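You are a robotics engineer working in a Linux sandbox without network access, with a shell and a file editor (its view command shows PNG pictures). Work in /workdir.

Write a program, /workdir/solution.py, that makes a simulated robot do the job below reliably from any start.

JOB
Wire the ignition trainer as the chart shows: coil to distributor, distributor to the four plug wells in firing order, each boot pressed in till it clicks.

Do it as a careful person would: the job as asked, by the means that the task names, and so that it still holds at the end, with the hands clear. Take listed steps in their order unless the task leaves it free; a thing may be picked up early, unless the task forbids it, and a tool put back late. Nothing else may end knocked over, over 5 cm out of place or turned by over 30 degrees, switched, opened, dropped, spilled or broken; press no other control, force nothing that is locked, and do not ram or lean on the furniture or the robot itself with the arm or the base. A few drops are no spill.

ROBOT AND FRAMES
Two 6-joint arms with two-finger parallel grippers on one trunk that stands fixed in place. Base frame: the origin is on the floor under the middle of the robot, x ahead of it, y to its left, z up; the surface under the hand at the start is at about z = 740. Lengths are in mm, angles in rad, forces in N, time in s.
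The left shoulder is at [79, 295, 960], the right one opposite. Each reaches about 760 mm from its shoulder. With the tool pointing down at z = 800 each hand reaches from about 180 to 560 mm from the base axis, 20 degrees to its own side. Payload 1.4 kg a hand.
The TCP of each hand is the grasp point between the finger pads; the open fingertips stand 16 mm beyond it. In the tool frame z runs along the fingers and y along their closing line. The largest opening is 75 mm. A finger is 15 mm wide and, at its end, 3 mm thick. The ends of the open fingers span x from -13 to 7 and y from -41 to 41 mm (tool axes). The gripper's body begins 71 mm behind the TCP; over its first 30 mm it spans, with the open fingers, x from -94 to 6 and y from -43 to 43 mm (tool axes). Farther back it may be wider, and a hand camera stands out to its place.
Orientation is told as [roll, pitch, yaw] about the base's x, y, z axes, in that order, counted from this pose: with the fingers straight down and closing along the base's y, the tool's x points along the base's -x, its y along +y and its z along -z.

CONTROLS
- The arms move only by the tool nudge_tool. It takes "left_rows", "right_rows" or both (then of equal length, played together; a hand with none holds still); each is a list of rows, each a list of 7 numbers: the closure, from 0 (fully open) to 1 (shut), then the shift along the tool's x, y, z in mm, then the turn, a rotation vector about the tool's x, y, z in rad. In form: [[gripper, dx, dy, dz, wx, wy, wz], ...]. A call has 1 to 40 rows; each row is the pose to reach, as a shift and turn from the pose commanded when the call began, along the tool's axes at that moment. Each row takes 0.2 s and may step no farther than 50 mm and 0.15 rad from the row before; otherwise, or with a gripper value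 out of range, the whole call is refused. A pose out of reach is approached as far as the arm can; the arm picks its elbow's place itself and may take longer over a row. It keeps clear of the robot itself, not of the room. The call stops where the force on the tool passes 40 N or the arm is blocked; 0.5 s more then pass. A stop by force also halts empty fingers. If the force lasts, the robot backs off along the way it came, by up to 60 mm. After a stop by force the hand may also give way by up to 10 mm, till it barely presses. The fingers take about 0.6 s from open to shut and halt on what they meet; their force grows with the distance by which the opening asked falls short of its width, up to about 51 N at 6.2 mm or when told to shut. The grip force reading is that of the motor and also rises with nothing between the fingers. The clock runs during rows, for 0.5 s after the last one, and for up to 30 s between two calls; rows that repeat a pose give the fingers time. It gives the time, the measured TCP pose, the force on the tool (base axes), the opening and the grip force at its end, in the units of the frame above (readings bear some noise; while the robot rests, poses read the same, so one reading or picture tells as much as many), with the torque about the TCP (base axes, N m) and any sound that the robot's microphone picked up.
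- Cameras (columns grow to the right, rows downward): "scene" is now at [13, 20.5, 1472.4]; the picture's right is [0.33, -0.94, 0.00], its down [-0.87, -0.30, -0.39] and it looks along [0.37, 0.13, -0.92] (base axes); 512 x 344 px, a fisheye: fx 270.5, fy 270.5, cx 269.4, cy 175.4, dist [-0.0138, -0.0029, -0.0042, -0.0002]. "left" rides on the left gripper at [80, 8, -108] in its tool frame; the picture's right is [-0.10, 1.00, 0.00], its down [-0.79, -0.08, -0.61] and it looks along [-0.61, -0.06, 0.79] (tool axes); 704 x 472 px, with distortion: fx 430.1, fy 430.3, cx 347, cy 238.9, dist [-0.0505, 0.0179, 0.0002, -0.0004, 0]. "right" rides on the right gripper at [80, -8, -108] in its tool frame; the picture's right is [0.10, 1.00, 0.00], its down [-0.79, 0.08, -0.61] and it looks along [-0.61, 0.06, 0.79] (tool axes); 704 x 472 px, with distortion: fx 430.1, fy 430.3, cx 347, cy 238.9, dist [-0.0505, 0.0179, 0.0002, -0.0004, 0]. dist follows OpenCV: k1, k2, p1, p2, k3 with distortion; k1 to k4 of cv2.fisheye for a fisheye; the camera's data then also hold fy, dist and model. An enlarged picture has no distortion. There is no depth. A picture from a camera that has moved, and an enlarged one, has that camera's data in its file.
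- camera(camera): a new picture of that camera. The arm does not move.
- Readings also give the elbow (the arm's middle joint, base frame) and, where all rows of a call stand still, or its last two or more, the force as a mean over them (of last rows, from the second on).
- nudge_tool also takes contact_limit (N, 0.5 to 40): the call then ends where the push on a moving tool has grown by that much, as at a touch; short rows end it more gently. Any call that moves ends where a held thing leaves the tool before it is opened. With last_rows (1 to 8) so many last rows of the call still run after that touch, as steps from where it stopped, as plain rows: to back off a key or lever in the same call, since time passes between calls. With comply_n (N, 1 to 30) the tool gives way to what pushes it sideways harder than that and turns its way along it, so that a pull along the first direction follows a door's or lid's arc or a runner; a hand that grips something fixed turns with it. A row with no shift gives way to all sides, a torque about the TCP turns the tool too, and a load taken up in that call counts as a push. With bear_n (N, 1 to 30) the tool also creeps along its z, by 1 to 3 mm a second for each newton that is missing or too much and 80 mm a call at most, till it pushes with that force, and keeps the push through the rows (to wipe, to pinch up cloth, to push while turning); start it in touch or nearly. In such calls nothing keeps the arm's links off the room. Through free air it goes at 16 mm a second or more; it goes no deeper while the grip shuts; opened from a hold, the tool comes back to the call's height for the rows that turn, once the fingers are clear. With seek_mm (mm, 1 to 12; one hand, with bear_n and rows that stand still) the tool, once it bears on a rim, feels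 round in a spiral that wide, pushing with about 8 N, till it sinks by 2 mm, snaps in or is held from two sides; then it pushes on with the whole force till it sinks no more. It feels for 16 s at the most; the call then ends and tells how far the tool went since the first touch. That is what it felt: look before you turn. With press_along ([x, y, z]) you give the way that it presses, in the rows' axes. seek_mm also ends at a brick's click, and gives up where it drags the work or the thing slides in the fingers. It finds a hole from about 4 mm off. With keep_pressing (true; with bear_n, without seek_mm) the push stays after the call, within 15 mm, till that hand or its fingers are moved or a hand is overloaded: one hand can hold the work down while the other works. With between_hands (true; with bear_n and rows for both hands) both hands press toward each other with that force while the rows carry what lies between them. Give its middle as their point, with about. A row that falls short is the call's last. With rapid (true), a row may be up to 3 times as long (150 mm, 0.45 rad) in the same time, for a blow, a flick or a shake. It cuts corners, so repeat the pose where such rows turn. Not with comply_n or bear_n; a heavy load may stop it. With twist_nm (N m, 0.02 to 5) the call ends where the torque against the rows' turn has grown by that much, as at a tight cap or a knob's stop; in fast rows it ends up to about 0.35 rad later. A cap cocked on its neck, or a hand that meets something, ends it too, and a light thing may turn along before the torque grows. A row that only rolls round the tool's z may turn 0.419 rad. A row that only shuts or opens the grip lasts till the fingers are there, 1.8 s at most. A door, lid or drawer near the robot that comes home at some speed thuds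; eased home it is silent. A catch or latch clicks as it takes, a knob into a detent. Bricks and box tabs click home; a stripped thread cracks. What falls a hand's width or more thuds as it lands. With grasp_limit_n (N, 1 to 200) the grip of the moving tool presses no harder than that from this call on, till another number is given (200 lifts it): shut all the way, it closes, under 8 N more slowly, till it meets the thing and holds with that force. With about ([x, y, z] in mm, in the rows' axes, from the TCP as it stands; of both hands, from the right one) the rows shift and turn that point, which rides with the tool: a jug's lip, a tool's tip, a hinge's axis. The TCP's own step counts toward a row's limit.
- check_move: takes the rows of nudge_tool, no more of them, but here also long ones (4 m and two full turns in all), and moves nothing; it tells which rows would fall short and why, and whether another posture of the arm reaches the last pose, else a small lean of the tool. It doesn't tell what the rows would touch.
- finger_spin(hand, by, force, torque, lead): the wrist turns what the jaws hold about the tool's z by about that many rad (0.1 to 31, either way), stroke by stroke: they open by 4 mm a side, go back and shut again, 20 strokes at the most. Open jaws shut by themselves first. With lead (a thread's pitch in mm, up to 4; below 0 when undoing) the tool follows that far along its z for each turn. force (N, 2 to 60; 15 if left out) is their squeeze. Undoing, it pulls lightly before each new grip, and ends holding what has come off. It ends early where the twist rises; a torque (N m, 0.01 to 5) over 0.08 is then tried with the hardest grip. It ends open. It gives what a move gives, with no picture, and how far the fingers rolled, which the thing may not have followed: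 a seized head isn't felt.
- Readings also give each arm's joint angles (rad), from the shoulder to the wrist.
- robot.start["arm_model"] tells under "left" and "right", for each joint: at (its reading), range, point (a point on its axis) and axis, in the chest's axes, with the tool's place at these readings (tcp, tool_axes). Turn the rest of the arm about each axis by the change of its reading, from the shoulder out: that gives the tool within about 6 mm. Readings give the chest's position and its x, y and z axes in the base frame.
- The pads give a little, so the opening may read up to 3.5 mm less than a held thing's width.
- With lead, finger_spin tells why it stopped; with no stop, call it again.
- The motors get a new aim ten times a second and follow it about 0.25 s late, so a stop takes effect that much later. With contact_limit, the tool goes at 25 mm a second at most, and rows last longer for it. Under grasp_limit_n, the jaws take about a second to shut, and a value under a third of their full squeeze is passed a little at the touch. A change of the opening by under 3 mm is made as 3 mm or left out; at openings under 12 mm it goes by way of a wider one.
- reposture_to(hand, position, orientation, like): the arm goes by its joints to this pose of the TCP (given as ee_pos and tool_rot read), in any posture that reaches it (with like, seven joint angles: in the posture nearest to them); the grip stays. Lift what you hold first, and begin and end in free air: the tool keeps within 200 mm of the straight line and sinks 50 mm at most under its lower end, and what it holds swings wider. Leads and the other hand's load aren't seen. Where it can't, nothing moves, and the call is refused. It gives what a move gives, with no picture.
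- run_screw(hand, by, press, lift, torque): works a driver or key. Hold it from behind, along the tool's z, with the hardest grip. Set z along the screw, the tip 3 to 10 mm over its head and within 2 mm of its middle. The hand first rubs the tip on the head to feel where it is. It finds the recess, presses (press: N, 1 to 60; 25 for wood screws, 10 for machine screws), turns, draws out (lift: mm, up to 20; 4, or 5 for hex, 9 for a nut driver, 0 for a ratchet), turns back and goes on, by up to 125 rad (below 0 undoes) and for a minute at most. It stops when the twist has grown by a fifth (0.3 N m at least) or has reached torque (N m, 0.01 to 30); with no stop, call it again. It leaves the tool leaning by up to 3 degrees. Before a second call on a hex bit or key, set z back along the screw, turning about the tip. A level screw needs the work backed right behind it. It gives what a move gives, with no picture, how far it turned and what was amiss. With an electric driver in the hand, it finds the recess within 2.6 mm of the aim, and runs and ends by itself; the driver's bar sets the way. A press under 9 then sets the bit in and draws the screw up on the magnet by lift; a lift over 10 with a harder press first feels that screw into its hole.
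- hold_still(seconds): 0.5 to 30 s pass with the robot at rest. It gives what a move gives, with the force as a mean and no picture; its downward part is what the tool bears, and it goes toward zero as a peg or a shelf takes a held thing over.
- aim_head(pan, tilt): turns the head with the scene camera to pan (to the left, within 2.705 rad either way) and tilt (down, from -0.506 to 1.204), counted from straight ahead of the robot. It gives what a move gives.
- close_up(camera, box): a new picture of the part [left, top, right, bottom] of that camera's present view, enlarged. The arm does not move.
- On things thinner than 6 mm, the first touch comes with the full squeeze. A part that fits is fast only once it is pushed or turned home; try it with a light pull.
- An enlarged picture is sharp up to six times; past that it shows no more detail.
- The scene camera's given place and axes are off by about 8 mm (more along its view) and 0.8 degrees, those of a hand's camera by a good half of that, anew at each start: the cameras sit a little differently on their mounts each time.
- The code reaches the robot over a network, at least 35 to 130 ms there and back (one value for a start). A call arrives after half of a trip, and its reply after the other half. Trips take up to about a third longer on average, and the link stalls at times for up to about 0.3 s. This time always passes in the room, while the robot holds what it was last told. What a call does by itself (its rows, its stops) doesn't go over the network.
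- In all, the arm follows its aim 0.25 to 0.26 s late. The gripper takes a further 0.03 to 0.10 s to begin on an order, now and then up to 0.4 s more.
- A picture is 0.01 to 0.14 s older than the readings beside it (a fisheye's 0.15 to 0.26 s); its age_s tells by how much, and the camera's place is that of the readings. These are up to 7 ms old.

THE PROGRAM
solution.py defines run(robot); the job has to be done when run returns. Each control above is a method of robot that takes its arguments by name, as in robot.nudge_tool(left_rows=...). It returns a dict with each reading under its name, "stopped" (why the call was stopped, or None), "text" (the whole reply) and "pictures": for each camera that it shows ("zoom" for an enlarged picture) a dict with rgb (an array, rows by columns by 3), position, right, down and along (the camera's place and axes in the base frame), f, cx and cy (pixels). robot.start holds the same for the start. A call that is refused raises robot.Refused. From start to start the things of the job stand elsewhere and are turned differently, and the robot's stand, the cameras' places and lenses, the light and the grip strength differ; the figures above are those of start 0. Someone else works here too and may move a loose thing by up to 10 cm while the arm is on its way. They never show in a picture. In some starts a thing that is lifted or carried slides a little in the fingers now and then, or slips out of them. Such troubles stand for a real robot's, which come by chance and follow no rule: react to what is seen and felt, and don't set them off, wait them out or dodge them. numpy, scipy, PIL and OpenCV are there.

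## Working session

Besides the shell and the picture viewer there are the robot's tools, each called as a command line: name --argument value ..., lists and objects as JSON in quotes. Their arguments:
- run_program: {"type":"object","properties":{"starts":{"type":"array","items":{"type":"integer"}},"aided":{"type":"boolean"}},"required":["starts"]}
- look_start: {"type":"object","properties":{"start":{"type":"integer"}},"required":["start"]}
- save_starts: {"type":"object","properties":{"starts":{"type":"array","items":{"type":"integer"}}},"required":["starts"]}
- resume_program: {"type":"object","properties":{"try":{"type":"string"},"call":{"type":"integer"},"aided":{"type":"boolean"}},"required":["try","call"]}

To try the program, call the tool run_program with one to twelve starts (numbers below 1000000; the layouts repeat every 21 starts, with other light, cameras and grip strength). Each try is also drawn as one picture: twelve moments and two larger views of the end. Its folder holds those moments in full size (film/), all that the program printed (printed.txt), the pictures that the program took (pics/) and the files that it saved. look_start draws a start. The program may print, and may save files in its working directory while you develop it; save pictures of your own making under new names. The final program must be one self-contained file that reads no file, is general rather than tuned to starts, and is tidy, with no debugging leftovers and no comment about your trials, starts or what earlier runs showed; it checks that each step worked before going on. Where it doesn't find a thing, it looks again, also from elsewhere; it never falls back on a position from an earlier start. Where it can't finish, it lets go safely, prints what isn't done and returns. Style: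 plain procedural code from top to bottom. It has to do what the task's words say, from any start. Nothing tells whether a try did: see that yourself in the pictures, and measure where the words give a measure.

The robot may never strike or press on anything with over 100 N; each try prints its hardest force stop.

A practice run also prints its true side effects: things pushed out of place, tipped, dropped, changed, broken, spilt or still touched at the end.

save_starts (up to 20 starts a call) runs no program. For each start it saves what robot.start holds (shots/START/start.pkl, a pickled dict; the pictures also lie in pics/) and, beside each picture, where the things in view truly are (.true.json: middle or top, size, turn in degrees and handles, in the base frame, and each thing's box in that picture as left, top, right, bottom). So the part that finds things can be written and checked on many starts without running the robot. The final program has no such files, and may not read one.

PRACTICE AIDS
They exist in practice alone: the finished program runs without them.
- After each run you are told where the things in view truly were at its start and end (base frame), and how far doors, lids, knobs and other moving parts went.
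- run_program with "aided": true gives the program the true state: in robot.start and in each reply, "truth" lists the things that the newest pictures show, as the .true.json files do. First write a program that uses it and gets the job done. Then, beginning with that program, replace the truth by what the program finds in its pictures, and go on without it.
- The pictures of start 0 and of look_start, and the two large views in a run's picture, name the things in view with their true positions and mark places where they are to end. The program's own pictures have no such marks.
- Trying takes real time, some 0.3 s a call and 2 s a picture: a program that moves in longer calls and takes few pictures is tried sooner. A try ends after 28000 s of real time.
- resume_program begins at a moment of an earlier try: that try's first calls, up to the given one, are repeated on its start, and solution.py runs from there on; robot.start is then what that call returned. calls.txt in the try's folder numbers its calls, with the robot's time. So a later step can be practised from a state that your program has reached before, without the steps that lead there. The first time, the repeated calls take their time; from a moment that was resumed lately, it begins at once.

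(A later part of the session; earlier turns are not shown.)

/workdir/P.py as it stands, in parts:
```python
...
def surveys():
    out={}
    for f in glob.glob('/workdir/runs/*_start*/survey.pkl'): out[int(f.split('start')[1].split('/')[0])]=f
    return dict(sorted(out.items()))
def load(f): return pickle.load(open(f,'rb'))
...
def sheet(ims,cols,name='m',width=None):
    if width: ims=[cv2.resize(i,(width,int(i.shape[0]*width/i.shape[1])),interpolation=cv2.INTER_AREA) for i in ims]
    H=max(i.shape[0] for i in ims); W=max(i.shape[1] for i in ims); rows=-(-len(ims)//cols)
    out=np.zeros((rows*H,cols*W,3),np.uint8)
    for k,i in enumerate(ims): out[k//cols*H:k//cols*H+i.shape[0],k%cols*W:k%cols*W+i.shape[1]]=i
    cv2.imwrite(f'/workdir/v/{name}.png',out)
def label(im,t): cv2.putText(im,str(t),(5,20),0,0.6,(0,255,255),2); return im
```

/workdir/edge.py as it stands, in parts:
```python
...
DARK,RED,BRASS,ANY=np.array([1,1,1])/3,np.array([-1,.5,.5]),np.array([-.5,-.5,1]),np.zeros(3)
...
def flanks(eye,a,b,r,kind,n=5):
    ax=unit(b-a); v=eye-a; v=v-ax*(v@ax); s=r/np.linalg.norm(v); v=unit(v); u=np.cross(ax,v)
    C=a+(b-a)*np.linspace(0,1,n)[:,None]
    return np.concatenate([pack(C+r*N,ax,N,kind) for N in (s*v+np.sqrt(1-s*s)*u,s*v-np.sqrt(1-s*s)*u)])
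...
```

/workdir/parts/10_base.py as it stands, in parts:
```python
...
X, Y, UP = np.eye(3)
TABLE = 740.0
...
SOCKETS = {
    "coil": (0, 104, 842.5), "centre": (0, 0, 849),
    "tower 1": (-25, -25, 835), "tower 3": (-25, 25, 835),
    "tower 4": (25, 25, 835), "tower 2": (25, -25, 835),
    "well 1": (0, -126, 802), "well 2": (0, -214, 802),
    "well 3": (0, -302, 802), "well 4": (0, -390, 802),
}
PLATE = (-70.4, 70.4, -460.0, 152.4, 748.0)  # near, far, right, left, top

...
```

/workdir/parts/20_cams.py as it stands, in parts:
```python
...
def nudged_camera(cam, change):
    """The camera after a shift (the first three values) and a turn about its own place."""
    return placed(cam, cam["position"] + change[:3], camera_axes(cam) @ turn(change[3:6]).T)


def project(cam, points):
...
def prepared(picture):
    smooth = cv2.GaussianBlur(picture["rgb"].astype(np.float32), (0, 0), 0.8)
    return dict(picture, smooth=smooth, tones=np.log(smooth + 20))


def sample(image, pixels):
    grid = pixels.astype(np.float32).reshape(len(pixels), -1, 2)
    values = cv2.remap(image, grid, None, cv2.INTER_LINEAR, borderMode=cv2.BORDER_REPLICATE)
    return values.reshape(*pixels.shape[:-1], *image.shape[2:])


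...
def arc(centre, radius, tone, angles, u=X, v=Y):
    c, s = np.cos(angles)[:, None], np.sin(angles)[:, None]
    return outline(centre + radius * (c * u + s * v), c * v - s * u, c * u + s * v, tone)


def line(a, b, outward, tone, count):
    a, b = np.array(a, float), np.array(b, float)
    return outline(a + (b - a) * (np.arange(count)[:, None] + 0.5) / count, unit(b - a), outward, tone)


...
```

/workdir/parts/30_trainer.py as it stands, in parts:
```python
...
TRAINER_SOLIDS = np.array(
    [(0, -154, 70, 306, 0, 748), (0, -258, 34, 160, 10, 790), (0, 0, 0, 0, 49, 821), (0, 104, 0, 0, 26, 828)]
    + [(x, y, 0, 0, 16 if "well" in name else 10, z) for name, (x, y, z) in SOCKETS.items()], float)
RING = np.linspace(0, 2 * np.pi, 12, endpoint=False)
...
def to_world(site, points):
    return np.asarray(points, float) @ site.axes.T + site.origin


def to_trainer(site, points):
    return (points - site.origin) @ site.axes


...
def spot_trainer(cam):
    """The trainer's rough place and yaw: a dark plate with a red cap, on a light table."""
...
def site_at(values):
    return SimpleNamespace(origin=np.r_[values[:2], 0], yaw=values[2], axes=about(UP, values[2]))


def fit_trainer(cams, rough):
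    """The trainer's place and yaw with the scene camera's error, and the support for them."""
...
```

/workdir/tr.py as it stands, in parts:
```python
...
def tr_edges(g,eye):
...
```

```bash
cd /workdir && cat parts/40_motion.py parts/50_setup.py devlog.py build.sh
```

```text
# ---------------------------------------------------------------- moving the arms

JOINT_STIFFNESS = np.array([80.0, 80, 80, 10, 10, 10])  # N m per rad
JOINT_PLAY = np.array([6, 11, 9, 10, 8, 6]) / 1000  # lead (rad) at which a joint overcomes its friction
STAND = np.array([(0, 0, 165, 400, 0, 900), (-20, 0, 0, 0, 90, 1500)], float)  # the robot's deck and mast


class Trouble(Exception):
    """A step has not worked."""


def new_arm(reply, hand):
    """What is known of an arm. Its slack is, for each joint, the droop and the play under its aim."""
    q = solve(hand, *read_pose(reply, hand))[0]
    return SimpleNamespace(aim=q, closure=0.0, held=None, errors=np.zeros(19), cov=np.diag(ARM_SPREAD ** 2),
                           slack=np.c_[np.zeros(6), JOINT_PLAY],
                           slack_cov=np.tile(np.diag([0.005, 0.002]) ** 2, (6, 1, 1)))


def readings(job, hand):
    return solve(hand, *read_pose(job.reply, hand))[0]


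def posture(job, hand):
    """The true joint angles."""
    q = readings(job, hand)
    return q + misreading(hand, q, job.arms[hand].errors)


def tool_pose(job, hand):
    return true_tool(hand, readings(job, hand), job.arms[hand].errors)


def opening_of(job, hand):
    return job.reply[hand + "_gripper_width"]


def reach(job, hand, p, R):
    """The true joint angles for tool poses in the world, and their room (rad) to the limits."""
    errors = job.arms[hand].errors
    return solve(hand, p - errors[10:13], R, errors[:6])


def send(job, aims, **options):
    """Play rows of joint aims, as many for each hand. Tells whether they all ran."""
    for first in range(0, len(next(iter(aims.values()))), 40):
        rows = {}
        for hand, all_aims in aims.items():
            arm = job.arms[hand]
            chunk = np.clip(all_aims[first:first + 40], JOINT_LOW + 0.01, JOINT_HIGH - 0.01)
            p0, R0 = chain(hand, arm.aim)[:2]
            rows[hand + "_rows"] = [[arm.closure, *((p - p0) @ R0).tolist(), *turn_of(R0.T @ R).tolist()]
                                    for p, R in zip(*chain(hand, chunk)[:2])]
            arm.aim = chunk[-1]
        job.reply = job.robot.nudge_tool(**rows, **options)
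        job.clicked |= "snap" in job.reply["text"]
        if job.reply["stopped"] or "short by" in job.reply["text"]:
            for hand in aims:
                job.arms[hand].aim = readings(job, hand)
            return False
    return True


def learn_slack(arm, before, aims, after):
    """Follow each joint's droop and play from where it came to rest under the aims."""
    for j in range(6):
        (droop, play), q, last = arm.slack[j], before[j], None
        for aim in aims[:, j]:
            if abs(aim - droop - q) > play - 1e-5:
                last = aim, np.sign(aim - droop - q)
                q = aim - droop - play * last[1]
        arm.slack_cov[j] += np.diag([0.0005 ** 2 + (0.002 * size(after - before)) ** 2, 0.0002 ** 2])
        if last is not None:
            H = np.array([1, last[1]])
            gain = arm.slack_cov[j] @ H / (H @ arm.slack_cov[j] @ H + 0.004 ** 2)
            arm.slack[j] += gain * np.clip(q - after[j], -0.012, 0.012)
            arm.slack_cov[j] -= np.outer(gain, H @ arm.slack_cov[j])
    arm.slack[:, 1] = np.clip(arm.slack[:, 1], 0.3 * JOINT_PLAY, 2.2 * JOINT_PLAY)


def rows_between(hand, a, b, pace):
    p, R = chain(hand, np.linspace(a, b, 5))[:2]
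    swing = max(size(turn_of(R[k].T @ R[k + 1])) for k in range(4))
    return 4 * max(size(np.diff(p, axis=0)).max() / pace, swing / min(0.09, pace / 250))


def follow(job, paths, pace=30, free=True, push=None, rest=2):
    """Take the hands through postures, each joint's aim leading by its slack. Tells if they got through.

    pace is in mm a row. push gives, for a hand, a force (N) that grows along the path."""
    lengths = {}
    for hand, path in paths.items():
        path = np.vstack([posture(job, hand), path])
        steps = [rows_between(hand, a, b, pace) + 1e-6 for a, b in itertools.pairwise(path)]
        lengths[hand] = path, np.r_[0, np.cumsum(steps)]
    count = int(np.ceil(max(along[-1] for _, along in lengths.values())))
    aims, before = {}, {hand: readings(job, hand) for hand in paths}
    for hand, (path, along) in lengths.items():
        arm, at = job.arms[hand], np.linspace(0, along[-1], count + 1)
        rows = np.stack([np.interp(at, along, joint) for joint in path.T], 1)
        rows = np.array([q - misreading(hand, q - misreading(hand, q, arm.errors), arm.errors) for q in rows])
        lead = arm.slack[:, 1] * np.clip(np.diff(rows, axis=0) * count / 0.0012, -1, 1)
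        lead = np.vstack([lead] + [lead[-1]] * rest + [0 * lead[-1]])
        aims[hand] = np.vstack([rows[1:]] + [rows[-1]] * (rest + 1)) + arm.slack[:, 0] + lead
    done = send(job, aims)
    if done and free:
        for hand in paths:
            learn_slack(job.arms[hand], before[hand], aims[hand], readings(job, hand))
    return done


def straight(job, hand, p, R, start=None):
    """Postures along a straight line to a tool pose, and their least room."""
    p0, R0 = start or tool_pose(job, hand)
    swing = turn_of(R @ R0.T)
    share = np.linspace(0, 1, 2 + int(size(p - p0) / 15 + size(swing) / 0.1))[1:]
    q, room = reach(job, hand, p0 + share[:, None] * (p - p0), about(unit(swing), share * size(swing)) @ R0)
    return q, room.min()


def glide(job, hand, p, R, pace=20, free=True):
    path, room = straight(job, hand, p, R)
    return room > 0 and follow(job, {hand: path}, pace, free)


def settle(job, hand, p, R, within=0.8, tries=4):
    """Bring the tool closely to a pose nearby."""
    for _ in range(tries):
        now, axes = tool_pose(job, hand)
        if size(now - p) < within and size(turn_of(axes.T @ R)) < within / 80:
            break
        glide(job, hand, p, R, 10)
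    return size(tool_pose(job, hand)[0] - p)


def set_fingers(job, hand, opening):
    arm = job.arms[hand]
    arm.closure = float(np.clip(1 - opening / 75, 0, 1))
    send(job, {hand: np.array([arm.aim] * 4)})


# ---------------------------------------------------------------- keeping clear

def hand_balls(hand, opening):
    """Balls (x, y, z, radius) that fill the hand, in the tool's frame; the fingers' come first."""
    ridge = [(6.5 - t / 2, t / 2, z, t / 2) for z, t in ((14.5, 3), (4, 5), (-8, 7), (-24, 13), (-40, 19), (-54, 25))]
    slant = [(x + 2, 2, z - 1, 2) for x, _, z in FINGER_SLANT[[0, 2, 3, 4, 5]]] + [(-50, 5, -56, 5)]
    fingers = [(x, s * (y + opening / 2), z, r) for x, y, z, r in ridge + slant for s in (1, -1)]
    body = [(x, y, -86, 20) for x in (-76, -44, -12) for y in (-25, 25)]
    y = 8 * SIDE[hand]
    return np.array(fingers + body + [(-44, 0, -128, 38), (45, y, -110, 10), (84, y, -113, 18)])


def arm_balls(job, hand, q, opening=None):
    """Places and radii of balls that fill the hand, a boot in it and the forearm, at postures q."""
    arm = job.arms[hand]
    balls = hand_balls(hand, opening_of(job, hand) if opening is None else opening)
    if arm.held:
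        balls = np.vstack([balls, [(*arm.held.tip - back * arm.held.axis, r) for back, r in ((5, 5), (22, 9))]])
    p, R, joints, _ = chain(hand, q)
    share = np.linspace(0, 1, 5)[:, None]
    forearm = joints[..., 2:3, :] + share * (joints[..., 3:4, :] - joints[..., 2:3, :])
    places = np.concatenate([p[..., None, :] + balls[:, :3] @ np.swapaxes(R, -1, -2), forearm, joints[..., 4:5, :]], -2)
    return places + arm.errors[10:13], np.r_[balls[:, 3], [38] * 6]


def solids_of(job, wide=False):
    """The trainer with the boots that are in it, and the chart behind it; wide adds the cords' arches."""
    solids = [TRAINER_SOLIDS, [(300, -150, 200, 700, 0, 1015)]]
    for name in job.seated:
        x, y, z = SOCKETS[name]
        solids.append([(x, y, 0, 0, BOOT_RADIUS, z + (50 if "well" in name else 36))])
        if wide:
            solids.append([(0, y, 20, 70, 30, 985)])
    return np.vstack(solids)


def room_around(job, hand, q, opening=None, wide=False):
    """How far (mm) the arm stays from the table, and from all else, at postures q."""
    places, radii = arm_balls(job, hand, q, opening)
    others, other_radii = arm_balls(job, OTHER[hand], posture(job, OTHER[hand]))
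    big = other_radii > 4
    gaps = [gap_to(STAND, places), (size(places[..., None, :] - others[big]) - other_radii[big]).min(-1) - 12]
    if job.site:
        gaps.append(gap_to(solids_of(job, wide), to_trainer(job.site, places)))
    return (places[..., 2] - radii).min(-1) - TABLE, (np.min(gaps, 0) - radii).min(-1)


def travel(job, hand, p, R, pace=36):
    """Take the hand to a pose by a way that keeps clear, over and around what is between."""
    start, (goal, room) = posture(job, hand), reach(job, hand, p, R)
    if room < 0:
        raise Trouble(f"a pose is out of the {hand} arm's reach")
    s, stops = SIDE[hand], [start, goal]
    places = [(at + UP * up - X * back, axes) for at, axes in (tool_pose(job, hand), (p, R))
              for up, back in ((50, 0), (110, 0), (170, 0), (30, 70), (100, 90), (170, 90))]
    places += [(np.array([300, s * y, 980]), tool_axes(0, 0.3)) for y in (150, 300, 450)]
    stops += [q for q, room in (reach(job, hand, *place) for place in places) if room > 0.02]
    costs, share = np.zeros((len(stops), len(stops))), np.linspace(0, 1, 12)[:, None]
    for a, b in itertools.combinations(range(len(stops)), 2):
        way = stops[a] + share * (stops[b] - stops[a])
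        length = 0.25 + size(stops[b] - stops[a])
        table, hard = room_around(job, hand, way)
        soft = np.minimum(room_around(job, hand, way, wide=True)[1], table - 20)
        costs[a, b] = length * (1 + np.mean(np.clip(25 - soft, 0, 60)) / 6 + np.mean(np.clip(20 - hard, 0, 60)) / 2)
        costs[a, b] += 3 * np.clip(6 - min(table[1:].min(), hard[1:].min()), 0, 60)
    before = dijkstra(costs, directed=False, indices=0, return_predecessors=True)[1]
    way = [1]
    while before[way[0]] > 0:
        way.insert(0, before[way[0]])
    if not follow(job, {hand: [stops[k] for k in way]}, pace):
        raise Trouble(f"the {hand} arm was stopped on its way")


def park(job, hand):
    """Take the hand out to its side, where it hides nothing from the scene camera."""
    travel(job, hand, np.array([170, SIDE[hand] * 580, 990]), tool_axes(SIDE[hand] * 1.0, 0.15))


# ---------------------------------------------------------------- taking pictures

def scene_picture(job, point=None, half=45):
    """The scene camera's picture, whole or enlarged around a point, with the camera's error taken off."""
    if point is None:
        job.scene = picture = job.robot.camera(camera="scene")["pictures"]["scene"]
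    else:
        pixel = project(nudged_camera(job.scene, job.scene_error), point)
        picture = enlarged(job, "scene", job.scene, pixel, (half, half))
    return nudged_camera(prepared(picture), job.scene_error)


def enlarged(job, camera, whole, pixel, half):
    height, width = whole["rgb"].shape[:2]
    middle = np.clip(pixel, half, np.subtract((width, height), half))
    box = [int(round(v)) for v in (*(middle - half), *(middle + half))]
    return job.robot.close_up(camera=camera, box=box)["pictures"]["zoom"]


def hand_picture(job, hand):
    picture = prepared(job.robot.camera(camera=hand)["pictures"][hand])
    picture["joints"] = joints_at_picture(hand, picture)
    in_tool = placed(picture, *mount(hand, job.arms[hand].errors))
    picture["hidden"] = blotted(in_tool, finger_bodies(opening_of(job, hand)), 7)
    return picture


# ---------------------------------------------------------------- getting to know the place

def find_trainer(job):
    for pan, tilt in ((0, 1.1), (0.2, 1.0), (-0.2, 1.15)):
        job.reply = job.robot.aim_head(pan=pan, tilt=tilt)
        send(job, {"left": np.array([job.arms["left"].aim])})
        rough = spot_trainer(scene_picture(job))
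        cams = [scene_picture(job, to_world(site_at(rough), (0, y, 800))) for y in (30, -160, -350)]
        values, fit = fit_trainer(cams, rough)
        log("trainer", values, fit, keep=cams)
        if fit > 0.4:
            job.site, job.scene_error = site_at(values), values[3:]
            return
    raise Trouble("the trainer was not found")


# Views for each arm's calibration: the point looked at (trainer's frame), the tool's azimuth
# and tilt, and the distance.
CALIBRATION_VIEWS = {
    "left": (((0, -30, 800), -0.3, 0.3, 340), ((0, 20, 820), 0.5, 0.7, 260), ((0, 20, 820), -1.2, 0.5, 250),
             ((0, -40, 820), -0.5, 0.85, 230), ((-20, 60, 790), 1.3, 0.15, 270)),
    "right": (((0, -300, 790), 0.2, 0.3, 340), ((0, -370, 790), -0.5, 0.6, 250), ((0, -330, 790), 1.3, 0.4, 260),
              ((0, -60, 810), 0.8, 0.8, 250), ((-20, -380, 780), -1.3, 0.15, 270)),
}


def calibrate(job, hand):
    """Tie the arm's readings to the world by looking at the trainer from several postures."""
    arm, good, mounted = job.arms[hand], 0, False
    for point, azimuth, tilt, distance in CALIBRATION_VIEWS[hand]:
        R = tool_axes(azimuth + job.site.yaw, tilt)
        places = (to_world(job.site, point) - R @ mount(hand, arm.errors)[0]
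                  - np.arange(distance, distance + 200, 20)[:, None] * (R @ unit([-0.38, 0, 0.92])))
        q, room = reach(job, hand, places, R[None])
        usable = (room > 0.08) & (np.minimum(*room_around(job, hand, q)) > 45)
        if not usable.any():
            log("no view", hand, point)
            continue
        travel(job, hand, places[usable.argmax()], R)
        picture = hand_picture(job, hand)
        if not mounted:
            errors, cov, fit = find_mount(hand, picture, opening_of(job, hand), arm.errors, arm.cov)
            mounted = fit > 0.75
            log("mount", hand, errors[13:16], fit)
            if not mounted:
                continue
            arm.errors, arm.cov = errors, cov
            picture = hand_picture(job, hand)
        cam, errors, cov, fit = learn_from(hand, picture, lambda eye: trainer_outline(job.site, eye),
                                           arm.errors, arm.cov)
        log("view", hand, fit, cam["position"] - hand_camera(hand, picture, arm.errors)["position"], keep=cam)
        if fit > 0.45:
            arm.errors, arm.cov, good = errors, cov, good + 1
    if good < 2:
        raise Trouble(f"the {hand} arm could not be calibrated")


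def new_job(robot):
    return SimpleNamespace(robot=robot, reply=robot.start, arms={hand: new_arm(robot.start, hand) for hand in SIDE},
                           site=None, scene=None, scene_error=np.zeros(6), seated={}, clicked=False)


import sys as _sys, pickle as _pickle, time as _time
_sys.path.insert(0,'/workdir')
np.set_printoptions(precision=2,suppress=True,linewidth=200)
_LOG=open('log.txt','w'); _N=[0]; _JOB=[None]
def _strip(o):
    if isinstance(o,dict): return {k:_strip(v) for k,v in o.items() if k not in('smooth','tones')}
    if isinstance(o,(list,tuple)): return [_strip(v) for v in o]
    return o
def log(*a,keep=None):
    tag=''
    if keep is not None:
        tag=f'[k{len(_KEPT)}]'; _pickle.dump(_strip(keep),open(f'k{len(_KEPT)}.pkl','wb')); _KEPT.append(0)
    print(f'{_N[0]:4d}',*[round(float(v),2) if isinstance(v,(float,np.floating)) else v for v in a],tag,file=_LOG,flush=True)
_KEPT=[]
class _Spy:
    def __init__(s,r): s._r=r; s.start=r.start; s.Refused=r.Refused
    def __getattr__(s,n):
        def f(**k):
            _N[0]+=1; r=getattr(s._r,n)(**k)
            if 'left_ee_pos' in r:
                ex=[l for l in r['text'].split('\n') if not l.startswith(('left_','right_','chest','head','time','left joints allow','right joints allow'))]
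                if ex or r['stopped']: log('  !',n,r['stopped'],ex)
            return r
        return f
def checkpoint(job,name):
    d={k:v for k,v in vars(job).items() if k!='robot'}; _pickle.dump((_N[0],_strip(d)),open(f'cp_{name}.pkl','wb')); log('CHECKPOINT',name)
def restore(robot,path):
    n,d=_pickle.load(open(path,'rb')); _N[0]=n; return SimpleNamespace(robot=robot,**d)
def run(robot):
    import traceback
    try: main(robot)
    except Exception: log(traceback.format_exc()[-900:]); print('EXCEPTION')
#!/bin/sh
# build.sh tail.py : dev build
cat parts/[0-9]*.py devlog.py $1 > solution.py
```

```bash
cd /workdir && cat P.py tr.py ba3.py
```

```text
"""dev: load all parts into one namespace"""
import glob,pickle
for _f in sorted(glob.glob('/workdir/parts/[0-9]*.py')): exec(compile(open(_f).read(),_f,'exec'))
np.set_printoptions(precision=2,suppress=True,linewidth=160)
def surveys():
    out={}
    for f in glob.glob('/workdir/runs/*_start*/survey.pkl'): out[int(f.split('start')[1].split('/')[0])]=f
    return dict(sorted(out.items()))
def load(f): return pickle.load(open(f,'rb'))
def overlay(c,E,scale=1,colour=(0,255,0),im=None):
    if im is None: im=cv2.resize(c['rgb'][...,::-1],None,fx=scale,fy=scale,interpolation=cv2.INTER_CUBIC).copy()
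    uv,n,ok=drawn(c,E)
    for p in uv[ok]: cv2.circle(im,tuple(np.round(((p+.5)*scale-.5)*16).astype(int)),16,colour,-1,cv2.LINE_AA,4)
    return im
def sheet(ims,cols,name='m',width=None):
    if width: ims=[cv2.resize(i,(width,int(i.shape[0]*width/i.shape[1])),interpolation=cv2.INTER_AREA) for i in ims]
    H=max(i.shape[0] for i in ims); W=max(i.shape[1] for i in ims); rows=-(-len(ims)//cols)
    out=np.zeros((rows*H,cols*W,3),np.uint8)
    for k,i in enumerate(ims): out[k//cols*H:k//cols*H+i.shape[0],k%cols*W:k%cols*W+i.shape[1]]=i
    cv2.imwrite(f'/workdir/v/{name}.png',out)
def label(im,t): cv2.putText(im,str(t),(5,20),0,0.6,(0,255,255),2); return im
import glob
for _f in ("10_base","20_cams"): exec(open(f"/workdir/parts/{_f}.py").read())
if __name__=="__main__" or "P" in __import__("sys").modules:
    from P import *
G=dict(near=-70,far=70,right=-460,left=152.4,top=748, coil_y=104,coil_z=842.5,coil_tr=11,coil_base=826,coil_r=26,coil_rim=815,
 centre_z=849,tow=25,tow_z=835,tow_r=10,cap_r=49,cap_top=818,cap_low=796,disc=4.7,well_y=-126,pitch=88,well_z=802,well_r=5.65,boss_r=16,cover_top=790,
 fl_x=51,fl_l=-82,fl_r=-436,lab_n=-67,lab_f=-54,lab_l=-163,lab_r=-353,bolt_x=61,bolt_l=144,bolt_r=-451,bolt_rad=5.3,bolt_z=752,num_x=-30,num_z=792)
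def sockets(g):
    t=g['tow']; S={'coil':(0,g['coil_y'],g['coil_z']),'centre':(0,0,g['centre_z'])}
    for n,(a,b) in {1:(-1,-1),3:(-1,1),4:(1,1),2:(1,-1)}.items(): S[f'tower {n}']=(a*t,b*t,g['tow_z'])
    for i in range(4): S[f'well {i+1}']=(0,g['well_y']-g['pitch']*i,g['well_z'])
    return {k:np.array(v,float) for k,v in S.items()}
def solids(g):
    # x,y,half x,half y,radius,top
    S=sockets(g); out=[(0,(g['left']+g['right'])/2,70,(g['left']-g['right'])/2,0,748),(0,-258,34,160,10,g['cover_top']),(0,0,0,0,g['cap_r'],g['cap_top']+3),(0,g['coil_y'],0,0,g['coil_r'],g['coil_base'])]
    out+=[(p[0],p[1],0,0,g['boss_r'] if 'well' in k else g['tow_r'],p[2]) for k,p in S.items()]
    return np.array(out,float)
def gap(S,P):
    d=np.maximum(np.abs(P[...,None,:2]-S[:,:2])-S[:,2:4],0)
    return np.maximum(size(d)-S[:,4],P[...,None,2]-S[:,5]).min(-1)
def visible(g,eye,E):
    t=np.array([3,6,10,15,21,28,36,45,55,70,90,115,150.])
    P=E[:,None,0]+unit(eye-E[:,0])[:,None]*t[:,None]
    return (gap(solids(g),P)>-1.5).all(1)
ring=np.linspace(0,2*np.pi,12,endpoint=False)
def tr_edges(g,eye):
    near,far,right,left,top=[g[k] for k in('near','far','right','left','top')]; E=[]
    def rim(a,b,out,tone,n,hi,lo):
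        z=lo if (eye[:2]-np.array(a))@out[:2]>0 else hi
        E.append(line([*a,z],[*b,z],out,tone,n))
    rim((near,right),(near,left),-X,DARK,50,top,740); rim((far,right),(far,left),X,DARK,30,top,740)
    rim((near,left),(far,left),Y,DARK,14,top,740); rim((near,right),(far,right),-Y,DARK,14,top,740)
    n,f,l,r=[g['lab_'+k] for k in 'nflr']
    E+=[line([n,l,top],[n,r,top],-X,-DARK,12),line([f,l,top],[f,r,top],X,-DARK,12),line([n,l,top],[f,l,top],Y,-DARK,5),line([n,r,top],[f,r,top],-Y,-DARK,5)]
    rim((-g['fl_x'],g['fl_l']),(-g['fl_x'],g['fl_r']),-X,-DARK,20,753,top)
    rim((-g['fl_x'],g['fl_l']),(g['fl_x'],g['fl_l']),Y,-DARK,8,753,top); rim((-g['fl_x'],g['fl_r']),(g['fl_x'],g['fl_r']),-Y,-DARK,8,753,top)
    for y in (g['bolt_l'],g['bolt_r']): E.append(arc(np.array([-g['bolt_x'],y,g['bolt_z']]),g['bolt_rad'],-DARK,ring[::2]))
    for k,p in sockets(g).items():
        if 'well' in k:
            E.append(arc(p,g['well_r'],DARK,ring)); E.append(flanks(eye,p-3*UP,p-9*UP,g['boss_r'],ANY,2))
        else:
            E.append(arc(p,g['disc'],DARK,ring))
            E.append(flanks(eye,p-2*UP,p-11*UP,g['coil_tr'] if k=='coil' else g['tow_r'],ANY,3))
    E.append(flanks(eye,(g['cap_low']+2)*UP,(g['cap_top']-2)*UP,g['cap_r'],RED,6))
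    b=np.arctan2(eye[1],eye[0]); E.append(arc(g['cap_low']*UP,g['cap_r'],RED,b+np.linspace(-1.2,1.2,14))); E[-1][:,2]=-UP
    c=np.array([0,g['coil_y'],0]); E.append(flanks(eye,c+755*UP,c+805*UP,g['coil_r'],DARK,6))
    return np.concatenate(E)
def shifted(cam,e,origin=np.zeros(3),yaw=0):
    Q=turn(-yaw*UP); return placed(cam,Q@(cam['position']+e[:3]-origin),camera_axes(cam)@turn(e[3:6]).T@Q.T)
def rough(f):
    import re
    return np.array([float(v) for v in re.findall(r'[-\d.]+',open(f.replace('survey.pkl','log.txt')).read().split('[')[1].split(']')[0])])
def scene_views(g,cams,x,keep=None):
    out=[]
    for c in cams:
        cc=shifted(c,x[3:],np.r_[x[:2],0],x[2]); E=tr_edges(g,cc['position']); out.append((cc,E if keep is None else E[keep]))
    return out
def fit_scene(g,cams,o):
    x0=np.r_[o[:2],0,np.zeros(6)]; keep=visible(g,cams[0]['position']-o,tr_edges(g,cams[0]['position']-o)); x=x0.copy()
    C=np.diag(np.r_[12,12,.02,3,3,8,.005,.005,.005]**2)
    x=search(lambda x:scene_views(g,cams,x,keep),x0,C)[0]
    x,cov,su=adjust(lambda x:scene_views(g,cams,x,keep),x0,np.diag(np.r_[50,50,.1,6,6,10,.01,.01,.01]**2),x,(8,5,3,2))
    return x,cov,su,keep
if __name__=='__main__':
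    for s,f in surveys().items():
        d=load(f); cams=[prepared(c) for c in d['trainer']]; x,cov,su,keep=fit_scene(G,cams,rough(f)); print(s,x*[1,1,1e3,1,1,1,1e3,1e3,1e3],round(su,2))
        if s==3: sheet([overlay(c,E,1.15) for c,E in scene_views(G,cams,x,keep)],3)
from tr import *
import sys
items=[]  # (list of cams in trainer frame, prior sd)
for s,f in list(surveys().items())[:8]:
    d=load(f); cams=[prepared(c) for c in d['trainer']]; x=load('s8.pkl')[s]['x']
    items.append([shifted(c,x[3:],np.r_[x[:2],0],x[2]) for c in cams])
import re
for run in ('runs/014_start4','runs/014_start9'):
    v=fit_trainer([prepared(c) for c in load(run+'/k0.pkl')],np.array([float(t) for t in re.findall(r'[-\d.]+',open(run+'/log.txt').readline().split('[')[1])][:3]))[0]
    for k in range(1,18):
        if glob.glob(f'{run}/k{k}.pkl'): items.append([shifted(prepared(load(f'{run}/k{k}.pkl')),np.zeros(6),np.r_[v[:2],0],v[2])])
free=[k for k in G if k not in('pitch','well_y','coil_base','coil_rim','cover_top','num_x','num_z','cap_top')]
g=dict(G)
for it,reach in enumerate((6,5,4,3,2.5,2,2)):
    H=np.eye(len(free))/2.**2; b=np.zeros(len(free)); st=[]; tot=[]
    for cams in items:
        A=[];B=[];r=[];w=[]
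        for c in cams:
            E=tr_edges(g,c['position']); vis=visible(g,c['position'],E); f,n,wt=snap(c,E,reach); px=project(c,E[:,0]); miss=np.sum((f-px)*n,1)
            wt=wt*vis/(1+(miss/max(.8,reach/3))**2)**2; ok=wt>0
            A.append(np.stack([np.sum((project(c,tr_edges({**g,k:g[k]+.05},c['position'])[:,0])-px)*n,1)/.05 for k in free],1)[ok])
            B.append(np.stack([np.sum((project(nudged_camera(c,d),E[:,0])-px)*n,1)/d.sum() for d in np.diag([.05]*3+[1e-4]*3)],1)[ok]); r.append(miss[ok]); w.append(wt[ok])
        A,B,r,w=map(np.concatenate,(A,B,r,w)); Hb=B.T@(w[:,None]*B)+np.diag(1/np.r_[[5.]*3,[.02]*3]**2); C=A.T@(w[:,None]*B); Hi=np.linalg.inv(Hb)
        H+=A.T@(w[:,None]*A)-C@Hi@C.T; b+=A.T@(w*r)-C@Hi@B.T@(w*r); st.append((Hi,B.T@(w*r),C)); tot.append(np.sqrt(np.sum(w*r*r)/w.sum()))
    dg=np.linalg.solve(H,b)
    for k,d in zip(free,dg): g[k]+=d
    for cams,(Hi,bb,C) in zip(items,st):
        e=Hi@(bb-C.T@dg); cams[:]=[nudged_camera(c,e) for c in cams]
    print(it,np.mean(tot).round(2),np.abs(dg).max().round(2))
print({k:(round(float(g[k]),1)) for k in free}); print(np.sqrt(np.diag(np.linalg.inv(H))))
pickle.dump(g,open('g.pkl','wb'))
def ov(c): E=tr_edges(g,c['position']); return overlay(c,E[visible(g,c['position'],E)],1.25)[:440]
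sheet([ov(items[k][0]) for k in (9,11,12,14,21,23)],2)
```

```bash
cd /workdir && sed -i '1s/^/from P import *\n/' ba3.py && time python ba3.py
```

```text
0 0.94 3.23
1 0.6 1.1
2 0.46 0.55
3 0.37 0.4
4 0.32 0.23
5 0.3 0.24
6 0.3 0.18
{'near': -72.0, 'far': 71.3, 'right': -459.6, 'left': 153.6, 'top': 745.7, 'coil_y': 104.0, 'coil_z': 842.0, 'coil_tr': 10.3, 'coil_r': 26.7, 'centre_z': 848.0, 'tow': 25.0, 'tow_z': 834.0, 'tow_r': 9.4, 'cap_r': 47.7, 'cap_low': 790.1, 'disc': 4.0, 'well_z': 799.8, 'well_r': 5.9, 'boss_r': 15.6, 'fl_x': 50.2, 'fl_l': -80.7, 'fl_r': -434.9, 'lab_n': -69.2, 'lab_f': -54.9, 'lab_l': -162.9, 'lab_r': -353.1, 'bolt_x': 60.9, 'bolt_l': 143.2, 'bolt_r': -449.2, 'bolt_rad': 5.3, 'bolt_z': 749.3}
[0.1  0.17 0.12 0.14 0.15 0.07 0.18 0.05 0.07 0.17 0.02 0.17 0.02 0.04 0.18 0.02 0.17 0.02 0.03 0.09 0.07 0.16 0.09 0.09 0.09 0.1  0.18 0.21 0.21 0.07 0.29]
real	0m44.525s
user	0m42.068s
sys	0m1.824s
```

View /workdir/v/m.png

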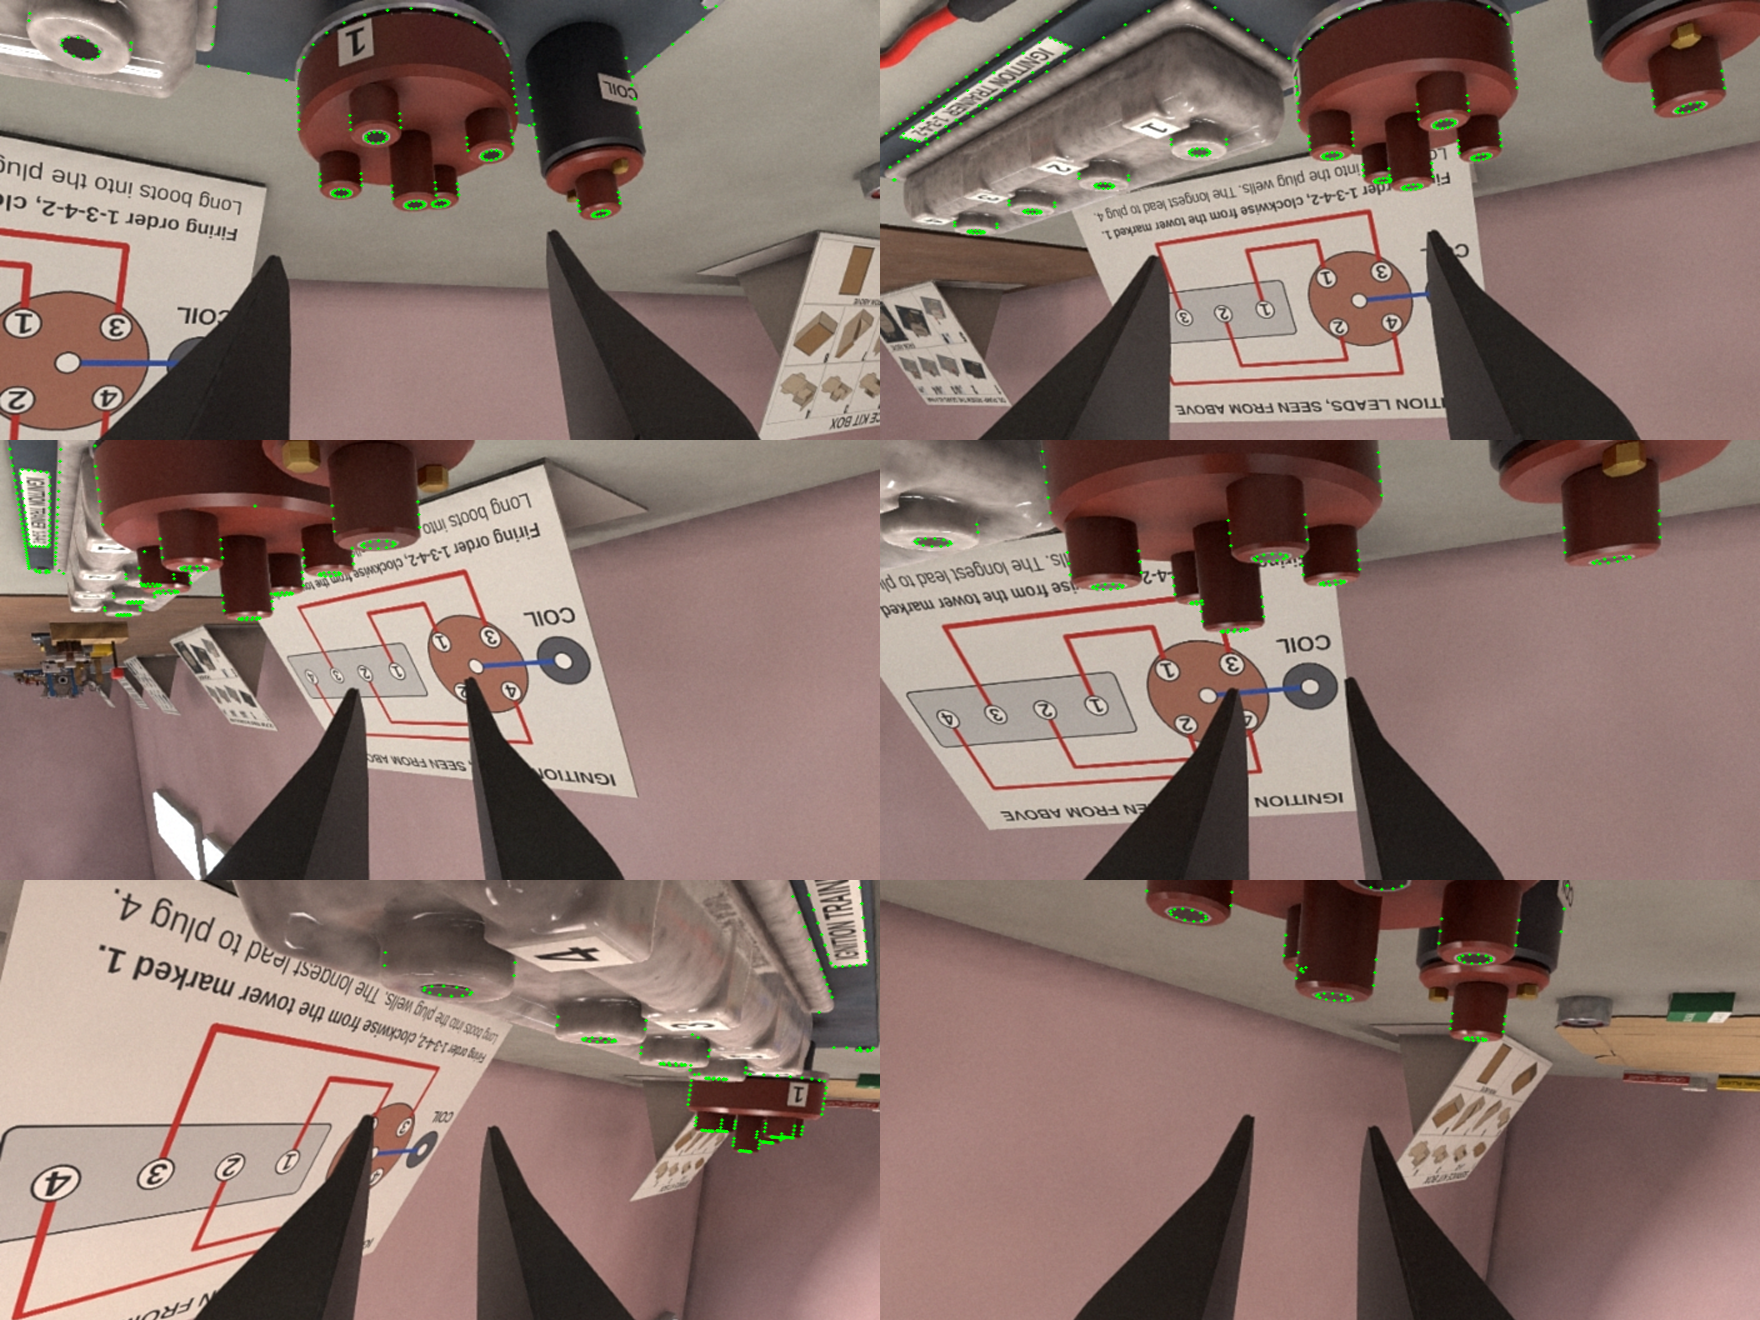

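```bash
cd /workdir && python - <<'E'
import re
s=open('parts/10_base.py').read()
s=s.replace('''    "coil": (0, 104, 842.5), "centre": (0, 0, 849),
    "tower 1": (-25, -25, 835), "tower 3": (-25, 25, 835),
    "tower 4": (25, 25, 835), "tower 2": (25, -25, 835),
    "well 1": (0, -126, 802), "well 2": (0, -214, 802),
    "well 3": (0, -302, 802), "well 4": (0, -390, 802),''','''    "coil": (0, 104, 842), "centre": (0, 0, 848),
    "tower 1": (-25, -25, 834), "tower 3": (-25, 25, 834),
    "tower 4": (25, 25, 834), "tower 2": (25, -25, 834),
    "well 1": (0, -126, 800), "well 2": (0, -214, 800),
    "well 3": (0, -302, 800), "well 4": (0, -390, 800),''')
s=s.replace("PLATE = (-70.4, 70.4, -460.0, 152.4, 748.0)","PLATE = (-72.0, 72.0, -459.7, 153.7, 746.0)")
open('parts/10_base.py','w').write(s)
s=open('parts/30_trainer.py').read()
s=s.replace("[(0, -154, 70, 306, 0, 748), (0, -258, 34, 160, 10, 790), (0, 0, 0, 0, 49, 821), (0, 104, 0, 0, 26, 828)]","[(0, -153, 72, 306, 0, 746), (0, -258, 34, 160, 10, 790), (0, 0, 0, 0, 48, 819), (0, 104, 0, 0, 26, 826)]")
s=s.replace('''    import tr
    eye = to_trainer(site, eye)
    edges = tr.tr_edges(tr.G, eye)
''','''    """The trainer's edges that can be seen from the eye, in the world."""
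    eye, parts = to_trainer(site, eye), []
    blocks = ((PLATE, TABLE, DARK, (50, 30, 14, 14)),  # the plate, its name tag and the cover's flange
              ((-69.2, -54.9, -353.1, -162.9, 746), 746, -DARK, (12, 12, 5, 5)),
              ((-50.2, 50.2, -434.9, -80.7, 753), 746, -DARK, (20, 0, 8, 8)))
    for (near, far, right, left, top), foot, tone, counts in blocks:
        sides = (((near, right), (near, left), -X), ((far, right), (far, left), X),
                 ((near, right), (far, right), -Y), ((near, left), (far, left), Y))
        for (a, b, outward), count in zip(sides, counts):
            z = foot if (eye[:2] - a) @ outward[:2] > 0 else top
            parts.append(line((*a, z), (*b, z), outward, tone, count))
    parts += [arc(np.array([-61, y, 749.3]), 5.3, -DARK, RING[::2]) for y in (143.2, -449.2)]
    for name, mouth in SOCKETS.items():
        bore, wall = {"well": (5.9, 15.6), "coil": (4.0, 10.3)}.get(name[:4], (4.0, 9.4))
        parts += [arc(np.array(mouth), bore, DARK, RING), flanks(eye, mouth - 2 * UP, mouth - 10 * UP, wall, ANY, 3)]
    skirt = arc(790.1 * UP, 47.7, RED, np.arctan2(eye[1], eye[0]) + np.linspace(-1.2, 1.2, 14))
    skirt[:, 2] = -UP
    edges = np.concatenate(parts + [skirt, flanks(eye, 792 * UP, 814 * UP, 47.7, RED, 6),
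                                    flanks(eye, 104 * Y + 755 * UP, 104 * Y + 805 * UP, 26.7, DARK, 6)])
''')
open('parts/30_trainer.py','w').write(s)
E
cat edge.py | head -80
cat > s9.py <<'E'
from P import *
for s,f in surveys().items():
    d=load(f); cams=[prepared(c) for c in d['trainer']]
    r=spot_trainer(prepared(d['scene'])) if 'rgb' in d['scene'] else None
    v,fit=fit_trainer(cams,r); print(s,v*[1,1,1e3,1,1,1,1e3,1e3,1e3],round(fit,2))
    pickle.dump(v,open(f'v/site{s}.pkl','wb'))
E
time python s9.py; cat survey_tail.py
```

```text
from lib import *
UP=np.array([0,0,1.])
DARK,RED,BRASS,ANY=np.array([1,1,1])/3,np.array([-1,.5,.5]),np.array([-.5,-.5,1]),np.zeros(3)
def tones(c):
    if 'tones' not in c: c['tones']=np.log(cv2.GaussianBlur(c['rgb'].astype(np.float32),(0,0),0.8)+20)
    return c['tones']
def sample(im,uv):
    m=uv.astype(np.float32); sh=m.shape[:-1]; m=m.reshape(len(m),-1,2)
    return cv2.remap(im,m,None,cv2.INTER_LINEAR,borderMode=cv2.BORDER_REPLICATE).reshape(*sh,*im.shape[2:])
def pack(P,T,N,kind):
    return np.stack(np.broadcast_arrays(P,T,N,kind),1)
def circle(c,r,kind,n=16,a0=0,a1=2*np.pi,u=np.array([1.,0,0]),v=np.array([0,1.,0])):
    t=(a0+(a1-a0)*(np.arange(n)+.5)/n)[:,None]; N=np.cos(t)*u+np.sin(t)*v
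    return pack(c+r*N,np.cos(t)*v-np.sin(t)*u,N,kind)
def flanks(eye,a,b,r,kind,n=5):
    ax=unit(b-a); v=eye-a; v=v-ax*(v@ax); s=r/np.linalg.norm(v); v=unit(v); u=np.cross(ax,v)
    C=a+(b-a)*np.linspace(0,1,n)[:,None]
    return np.concatenate([pack(C+r*N,ax,N,kind) for N in (s*v+np.sqrt(1-s*s)*u,s*v-np.sqrt(1-s*s)*u)])
def segment(a,b,N,kind,n):
    a,b=np.array(a,float),np.array(b,float)
    return pack(a+(b-a)*((np.arange(n)+.5)/n)[:,None],unit(b-a),np.array(N,float),kind)
def drawn(c,E):
    uv=project(c,E[:,0]); t=project(c,E[:,0]+.2*E[:,1])-uv; o=project(c,E[:,0]+.2*E[:,2])-uv
    n=unit(np.stack([t[:,1],-t[:,0]],-1)+1e-9); n*=np.where((n*o).sum(-1)<0,-1,1)[:,None]
    H,W=c['rgb'].shape[:2]
    ok=(uv>3).all(1)&(uv<[W-4,H-4]).all(1)&((E[:,0]-c['position'])@c['along']>20)
    return uv,n,ok
def strength(c,uv,n,kind):
    im=tones(c); d=sample(im,uv+n)-sample(im,uv-n)
    return np.where(np.abs(kind).sum(-1)>0,(d*kind).sum(-1),np.linalg.norm(d,axis=-1)*.6)
def snap(c,E,reach):
    uv,n,ok=drawn(c,E); s=np.arange(-reach-.5,reach+.6,.5)
    g=strength(c,uv[:,None]+s[:,None]*n[:,None],n[:,None],E[:,None,3])
    peak=(g[:,1:-1]>=g[:,2:])&(g[:,1:-1]>g[:,:-2])
    i=np.argmax(peak*np.sqrt(np.maximum(g[:,1:-1],0))*np.exp(-.5*(s[1:-1]/reach)**2),1)+1; k=np.arange(len(i))
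    a,b,d=g[k,i-1],g[k,i],g[k,i+1]
    off=s[i]+.25*np.clip((a-d)/np.minimum(a-2*b+d,-1e-6),-1,1)
    return uv+off[:,None]*n,n,ok*peak[k,i-1]*np.clip((b-.04)/.12,0,1)
def slide(c,E,reach,step=1.5):
    uv,n,ok=drawn(c,E); s=np.arange(-reach,reach+.1,step); D=np.stack(np.meshgrid(s,s),-1).reshape(-1,2)
    g=strength(c,uv[ok,None]+D,n[ok,None]*1.5,E[ok,None,3]); sc=np.clip(g,-.25,.25).mean(0)/.25
    return D[sc.argmax()],sc.max()
def moved(c,e):
    tones(c); c=dict(c);Q=rotv(e[3:]);c['position']=c['position']+e[:3]
    for k in('right','down','along'):c[k]=Q@c[k]
    return c
def overlay(c,E,scale=1,extra=None):
    im=cv2.resize(c['rgb'][...,::-1],None,fx=scale,fy=scale,interpolation=cv2.INTER_CUBIC).copy(); uv,n,ok=drawn(c,E)
    for p in uv[ok]: cv2.circle(im,tuple(np.round(((p+.5)*scale-.5)*16).astype(int)),14,(0,255,0),-1,cv2.LINE_AA,4)
    return im
BOOT={'short':(13,4,43),'long':(20,5.5,64)}
def boot_edges(kind,tip,a,eye,held=False):
    """outline of a boot whose tip is at tip and which points along a"""
    nose,r,length=BOOT[kind]; tone=BRASS if kind=='short' else DARK
    v=eye-tip; v=unit(v-a*(v@a)); u=np.cross(a,v)
    front=1 if (eye-tip)@a<0 else -1
    E=[flanks(eye,tip-3.5*a,tip-(nose-1.5)*a,r,tone,6),circle(tip,r-1.6,tone,3,.25*np.pi,.75*np.pi,u,front*v)]
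    E[-1][:,2]=a
    sh=tip-nose*a; front=1 if (eye-sh)@a<0 else -1
    rim=np.concatenate([circle(sh,9 if not held else 7.5,DARK,2,t0,t0+.6,u,front*v) for t0 in(.1,np.pi-.7)]); rim[:,2]=a
    E.append(rim)
    if not held:
        E.append(flanks(eye,tip-(nose+1)*a,tip-(length-3)*a,8.9,DARK,8))
        back=tip-length*a; front=1 if (eye-back)@a>0 else -1
        rim=np.concatenate([circle(back,7.5,DARK,1,t0,t0+.5,u,front*v) for t0 in(.1,np.pi-.6)]); rim[:,2]=-a
        E+=[rim,flanks(eye,back-2*a,back-5*a,4.5,DARK,2)]
    return np.concatenate(E)
0 [449.25 174.32   3.37  -0.14   0.06   6.54   1.53 -11.82   0.1 ] 0.96
1 [487.14 240.98   5.46  -0.07  -0.01  -3.83   3.53  -7.99  -0.  ] 0.93
2 [443.3   67.46   0.54   0.12  -0.07 -16.2    7.24   1.93  -0.13] 0.97
3 [501.9  166.32  -7.83   0.08   0.09 -15.79  -5.83  -2.76   0.12] 0.93
4 [489.8   62.03 -11.54   0.15   0.03 -15.31  -7.16   0.24  -0.12] 0.93
5 [481.94 136.78  17.8    0.03   0.13  -3.66 -15.28  -0.81   0.01] 0.93
6 [499.62 150.93 -13.12   0.26   0.04  -8.09  -4.75  17.86  -0.15] 0.9
7 [502.69  20.88   1.08   0.03   0.09   7.18  -8.51   8.08   0.07] 0.92
8 [541.16 115.07   2.2    0.09  -0.05  -3.13   6.22   5.42  -0.12] 0.9
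11 [500.17  76.49   3.17   0.1   -0.01   2.43   4.22  11.85  -0.07] 0.93
13 [495.64  79.34   3.38  -0.06   0.01   4.2    1.78  -2.65   0.03] 0.93
16 [452.82 118.75  -0.47  -0.13  -0.04   5.87   4.29  -8.6   -0.02] 0.96
19 [497.76 177.93  -5.53   0.02   0.07  -0.06 -11.12  -3.82  -0.08] 0.91

import pickle,sys
def find_trainer_roughly(cam):
    tones = np.log(cv2.GaussianBlur(cam["rgb"].astype(np.float32), (0, 0), 1.0) + 20)
    light, red = tones.mean(2), np.clip(-tones @ RED, 0, 0.4).astype(np.float32)
    near, far, right, left, top = PLATE
    ys = np.linspace(right + 15, left - 15, 16)
    plate = [(near + 7, y, top) for y in ys if not -330 < y < -180] + [(near + 25, y, top) for y in (60, 100, 140, -70)] + [(x, right + 8, top) for x in (-40, 0, 40)]
    around = [(near - 10, y, TABLE) for y in ys] + [(x, y, TABLE) for x in (-50, -20) for y in (left + 12, right - 12)] + [(-30, y, 795) for y in np.linspace(-100, -420, 8)]
    cap = [(x, y, 822) for x in (-35, -10, 10, 35) for y in (-12, 12)] + [(0, y, 822) for y in (-38, 38)] + [(0, 104 + y, 828) for y in (-18, 18)]
    grid = np.stack(np.meshgrid(np.arange(330, 680, 5.), np.arange(-150, 450, 5.), [0]), -1).reshape(-1, 1, 3)
    best = []
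    for yaw in np.arange(-0.3, 0.31, 0.03):
        def mean(image, points):
            return sample(image, project(cam, grid + np.array(points) @ turn(yaw * UP).T)).mean(1)
        merit = mean(light, around) - mean(light, plate) + 2 * mean(red, cap)
        best.append((merit.max(), yaw, grid[merit.argmax(), 0]))
    return max(best, key=lambda b: b[0])
def run(robot):
    sys.path.insert(0,'/workdir'); import dev
    sys.stdout=open('log.txt','w'); out={'start':robot.start}
    b=dev.Bot2(robot)
    for h,s in SIDE.items(): b.go(h,[250,s*480,1050],tool_axes(s*.5,0)); b.go(h,[90,s*580,1030],tool_axes(s*1.4,0))
    b.call('aim_head',pan=0,tilt=1.1)
    c=b.pic('scene'); m,yaw,o=find_trainer_roughly(c); print(m,yaw,o); out['scene']=c
    out['trainer']=[b.zoom('scene',project(c,o+[0,y,800]),45) for y in (30,-160,-350)]
    out['leads']=[b.zoom('scene',project(c,o+[-150,y,745]),62) for y in (190,-40,-270,-500)]
    for h,views in (('left',(([-25,0,800],-.3,.0,330),([0,20,830],.35,.45,240),([0,20,830],-.8,.55,230),([0,-150,800],-.7,.2,280))),('right',(([-25,-330,780],.2,.0,330),([0,-330,800],-.3,.4,250),([0,-200,800],.8,.5,230),([0,-50,820],.6,.3,280)))):
        s=SIDE[h]; b.go(h,[250,s*480,1050],tool_axes(s*.5,0)); out[h]=[]
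        for T,az,tilt,dist in views:
            R=tool_axes(az,tilt); p=o+T-(R@[-0.75,0,0.66])*dist-R@[80,0,-108]
            if solve(h,p,R)[1]<0.03: print('skip',h,T); continue
            b.go(h,p,R,hold=0) if 0 else b.play(h,[(p,R)]*3); out[h].append((b.r,b.pic(h)))
        b.go(h,[250,s*480,1050],tool_axes(s*.5,0))
    pickle.dump(out,open('survey.pkl','wb')); sys.stdout.flush()
real	0m21.205s
user	0m20.896s
sys	0m1.179s
```

```bash
cd /workdir && cat > s10.py <<'E'
from P import *
import sys
def flat(cams,site,z=749,step=1.0):
    xs=np.arange(-330,110,step); ys=np.arange(330,-640,-step)
    grid=np.stack([*np.meshgrid(xs[::-1],ys,indexing='ij'),np.full((len(xs),len(ys)),z)],-1); Pw=to_world(site,grid)
    im=np.zeros(grid.shape,np.float32); best=np.zeros(grid.shape[:2])
    for c in cams:
        uv=project(c,Pw); H,W=c['rgb'].shape[:2]; m=np.minimum(uv,(W-1,H-1)-uv).min(-1)
        ok=m>best; im[ok]=sample(c['rgb'].astype(np.float32),uv)[ok]; best=np.maximum(best,m)
    return im
if __name__=='__main__':
    ims=[]
    for s in map(int,sys.argv[1:]):
        d=load(surveys()[s]); v=load(f'v/site{s}.pkl'); cams=[nudged_camera(prepared(c),v[3:]) for c in d['leads']]
        ims.append(label(flat(cams,site_at(v))[...,::-1].astype(np.uint8).copy(),s))
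    sheet(ims,2)
E
python s10.py 0 2 4 6 7 8 13 19
```

```text
(no output)
```

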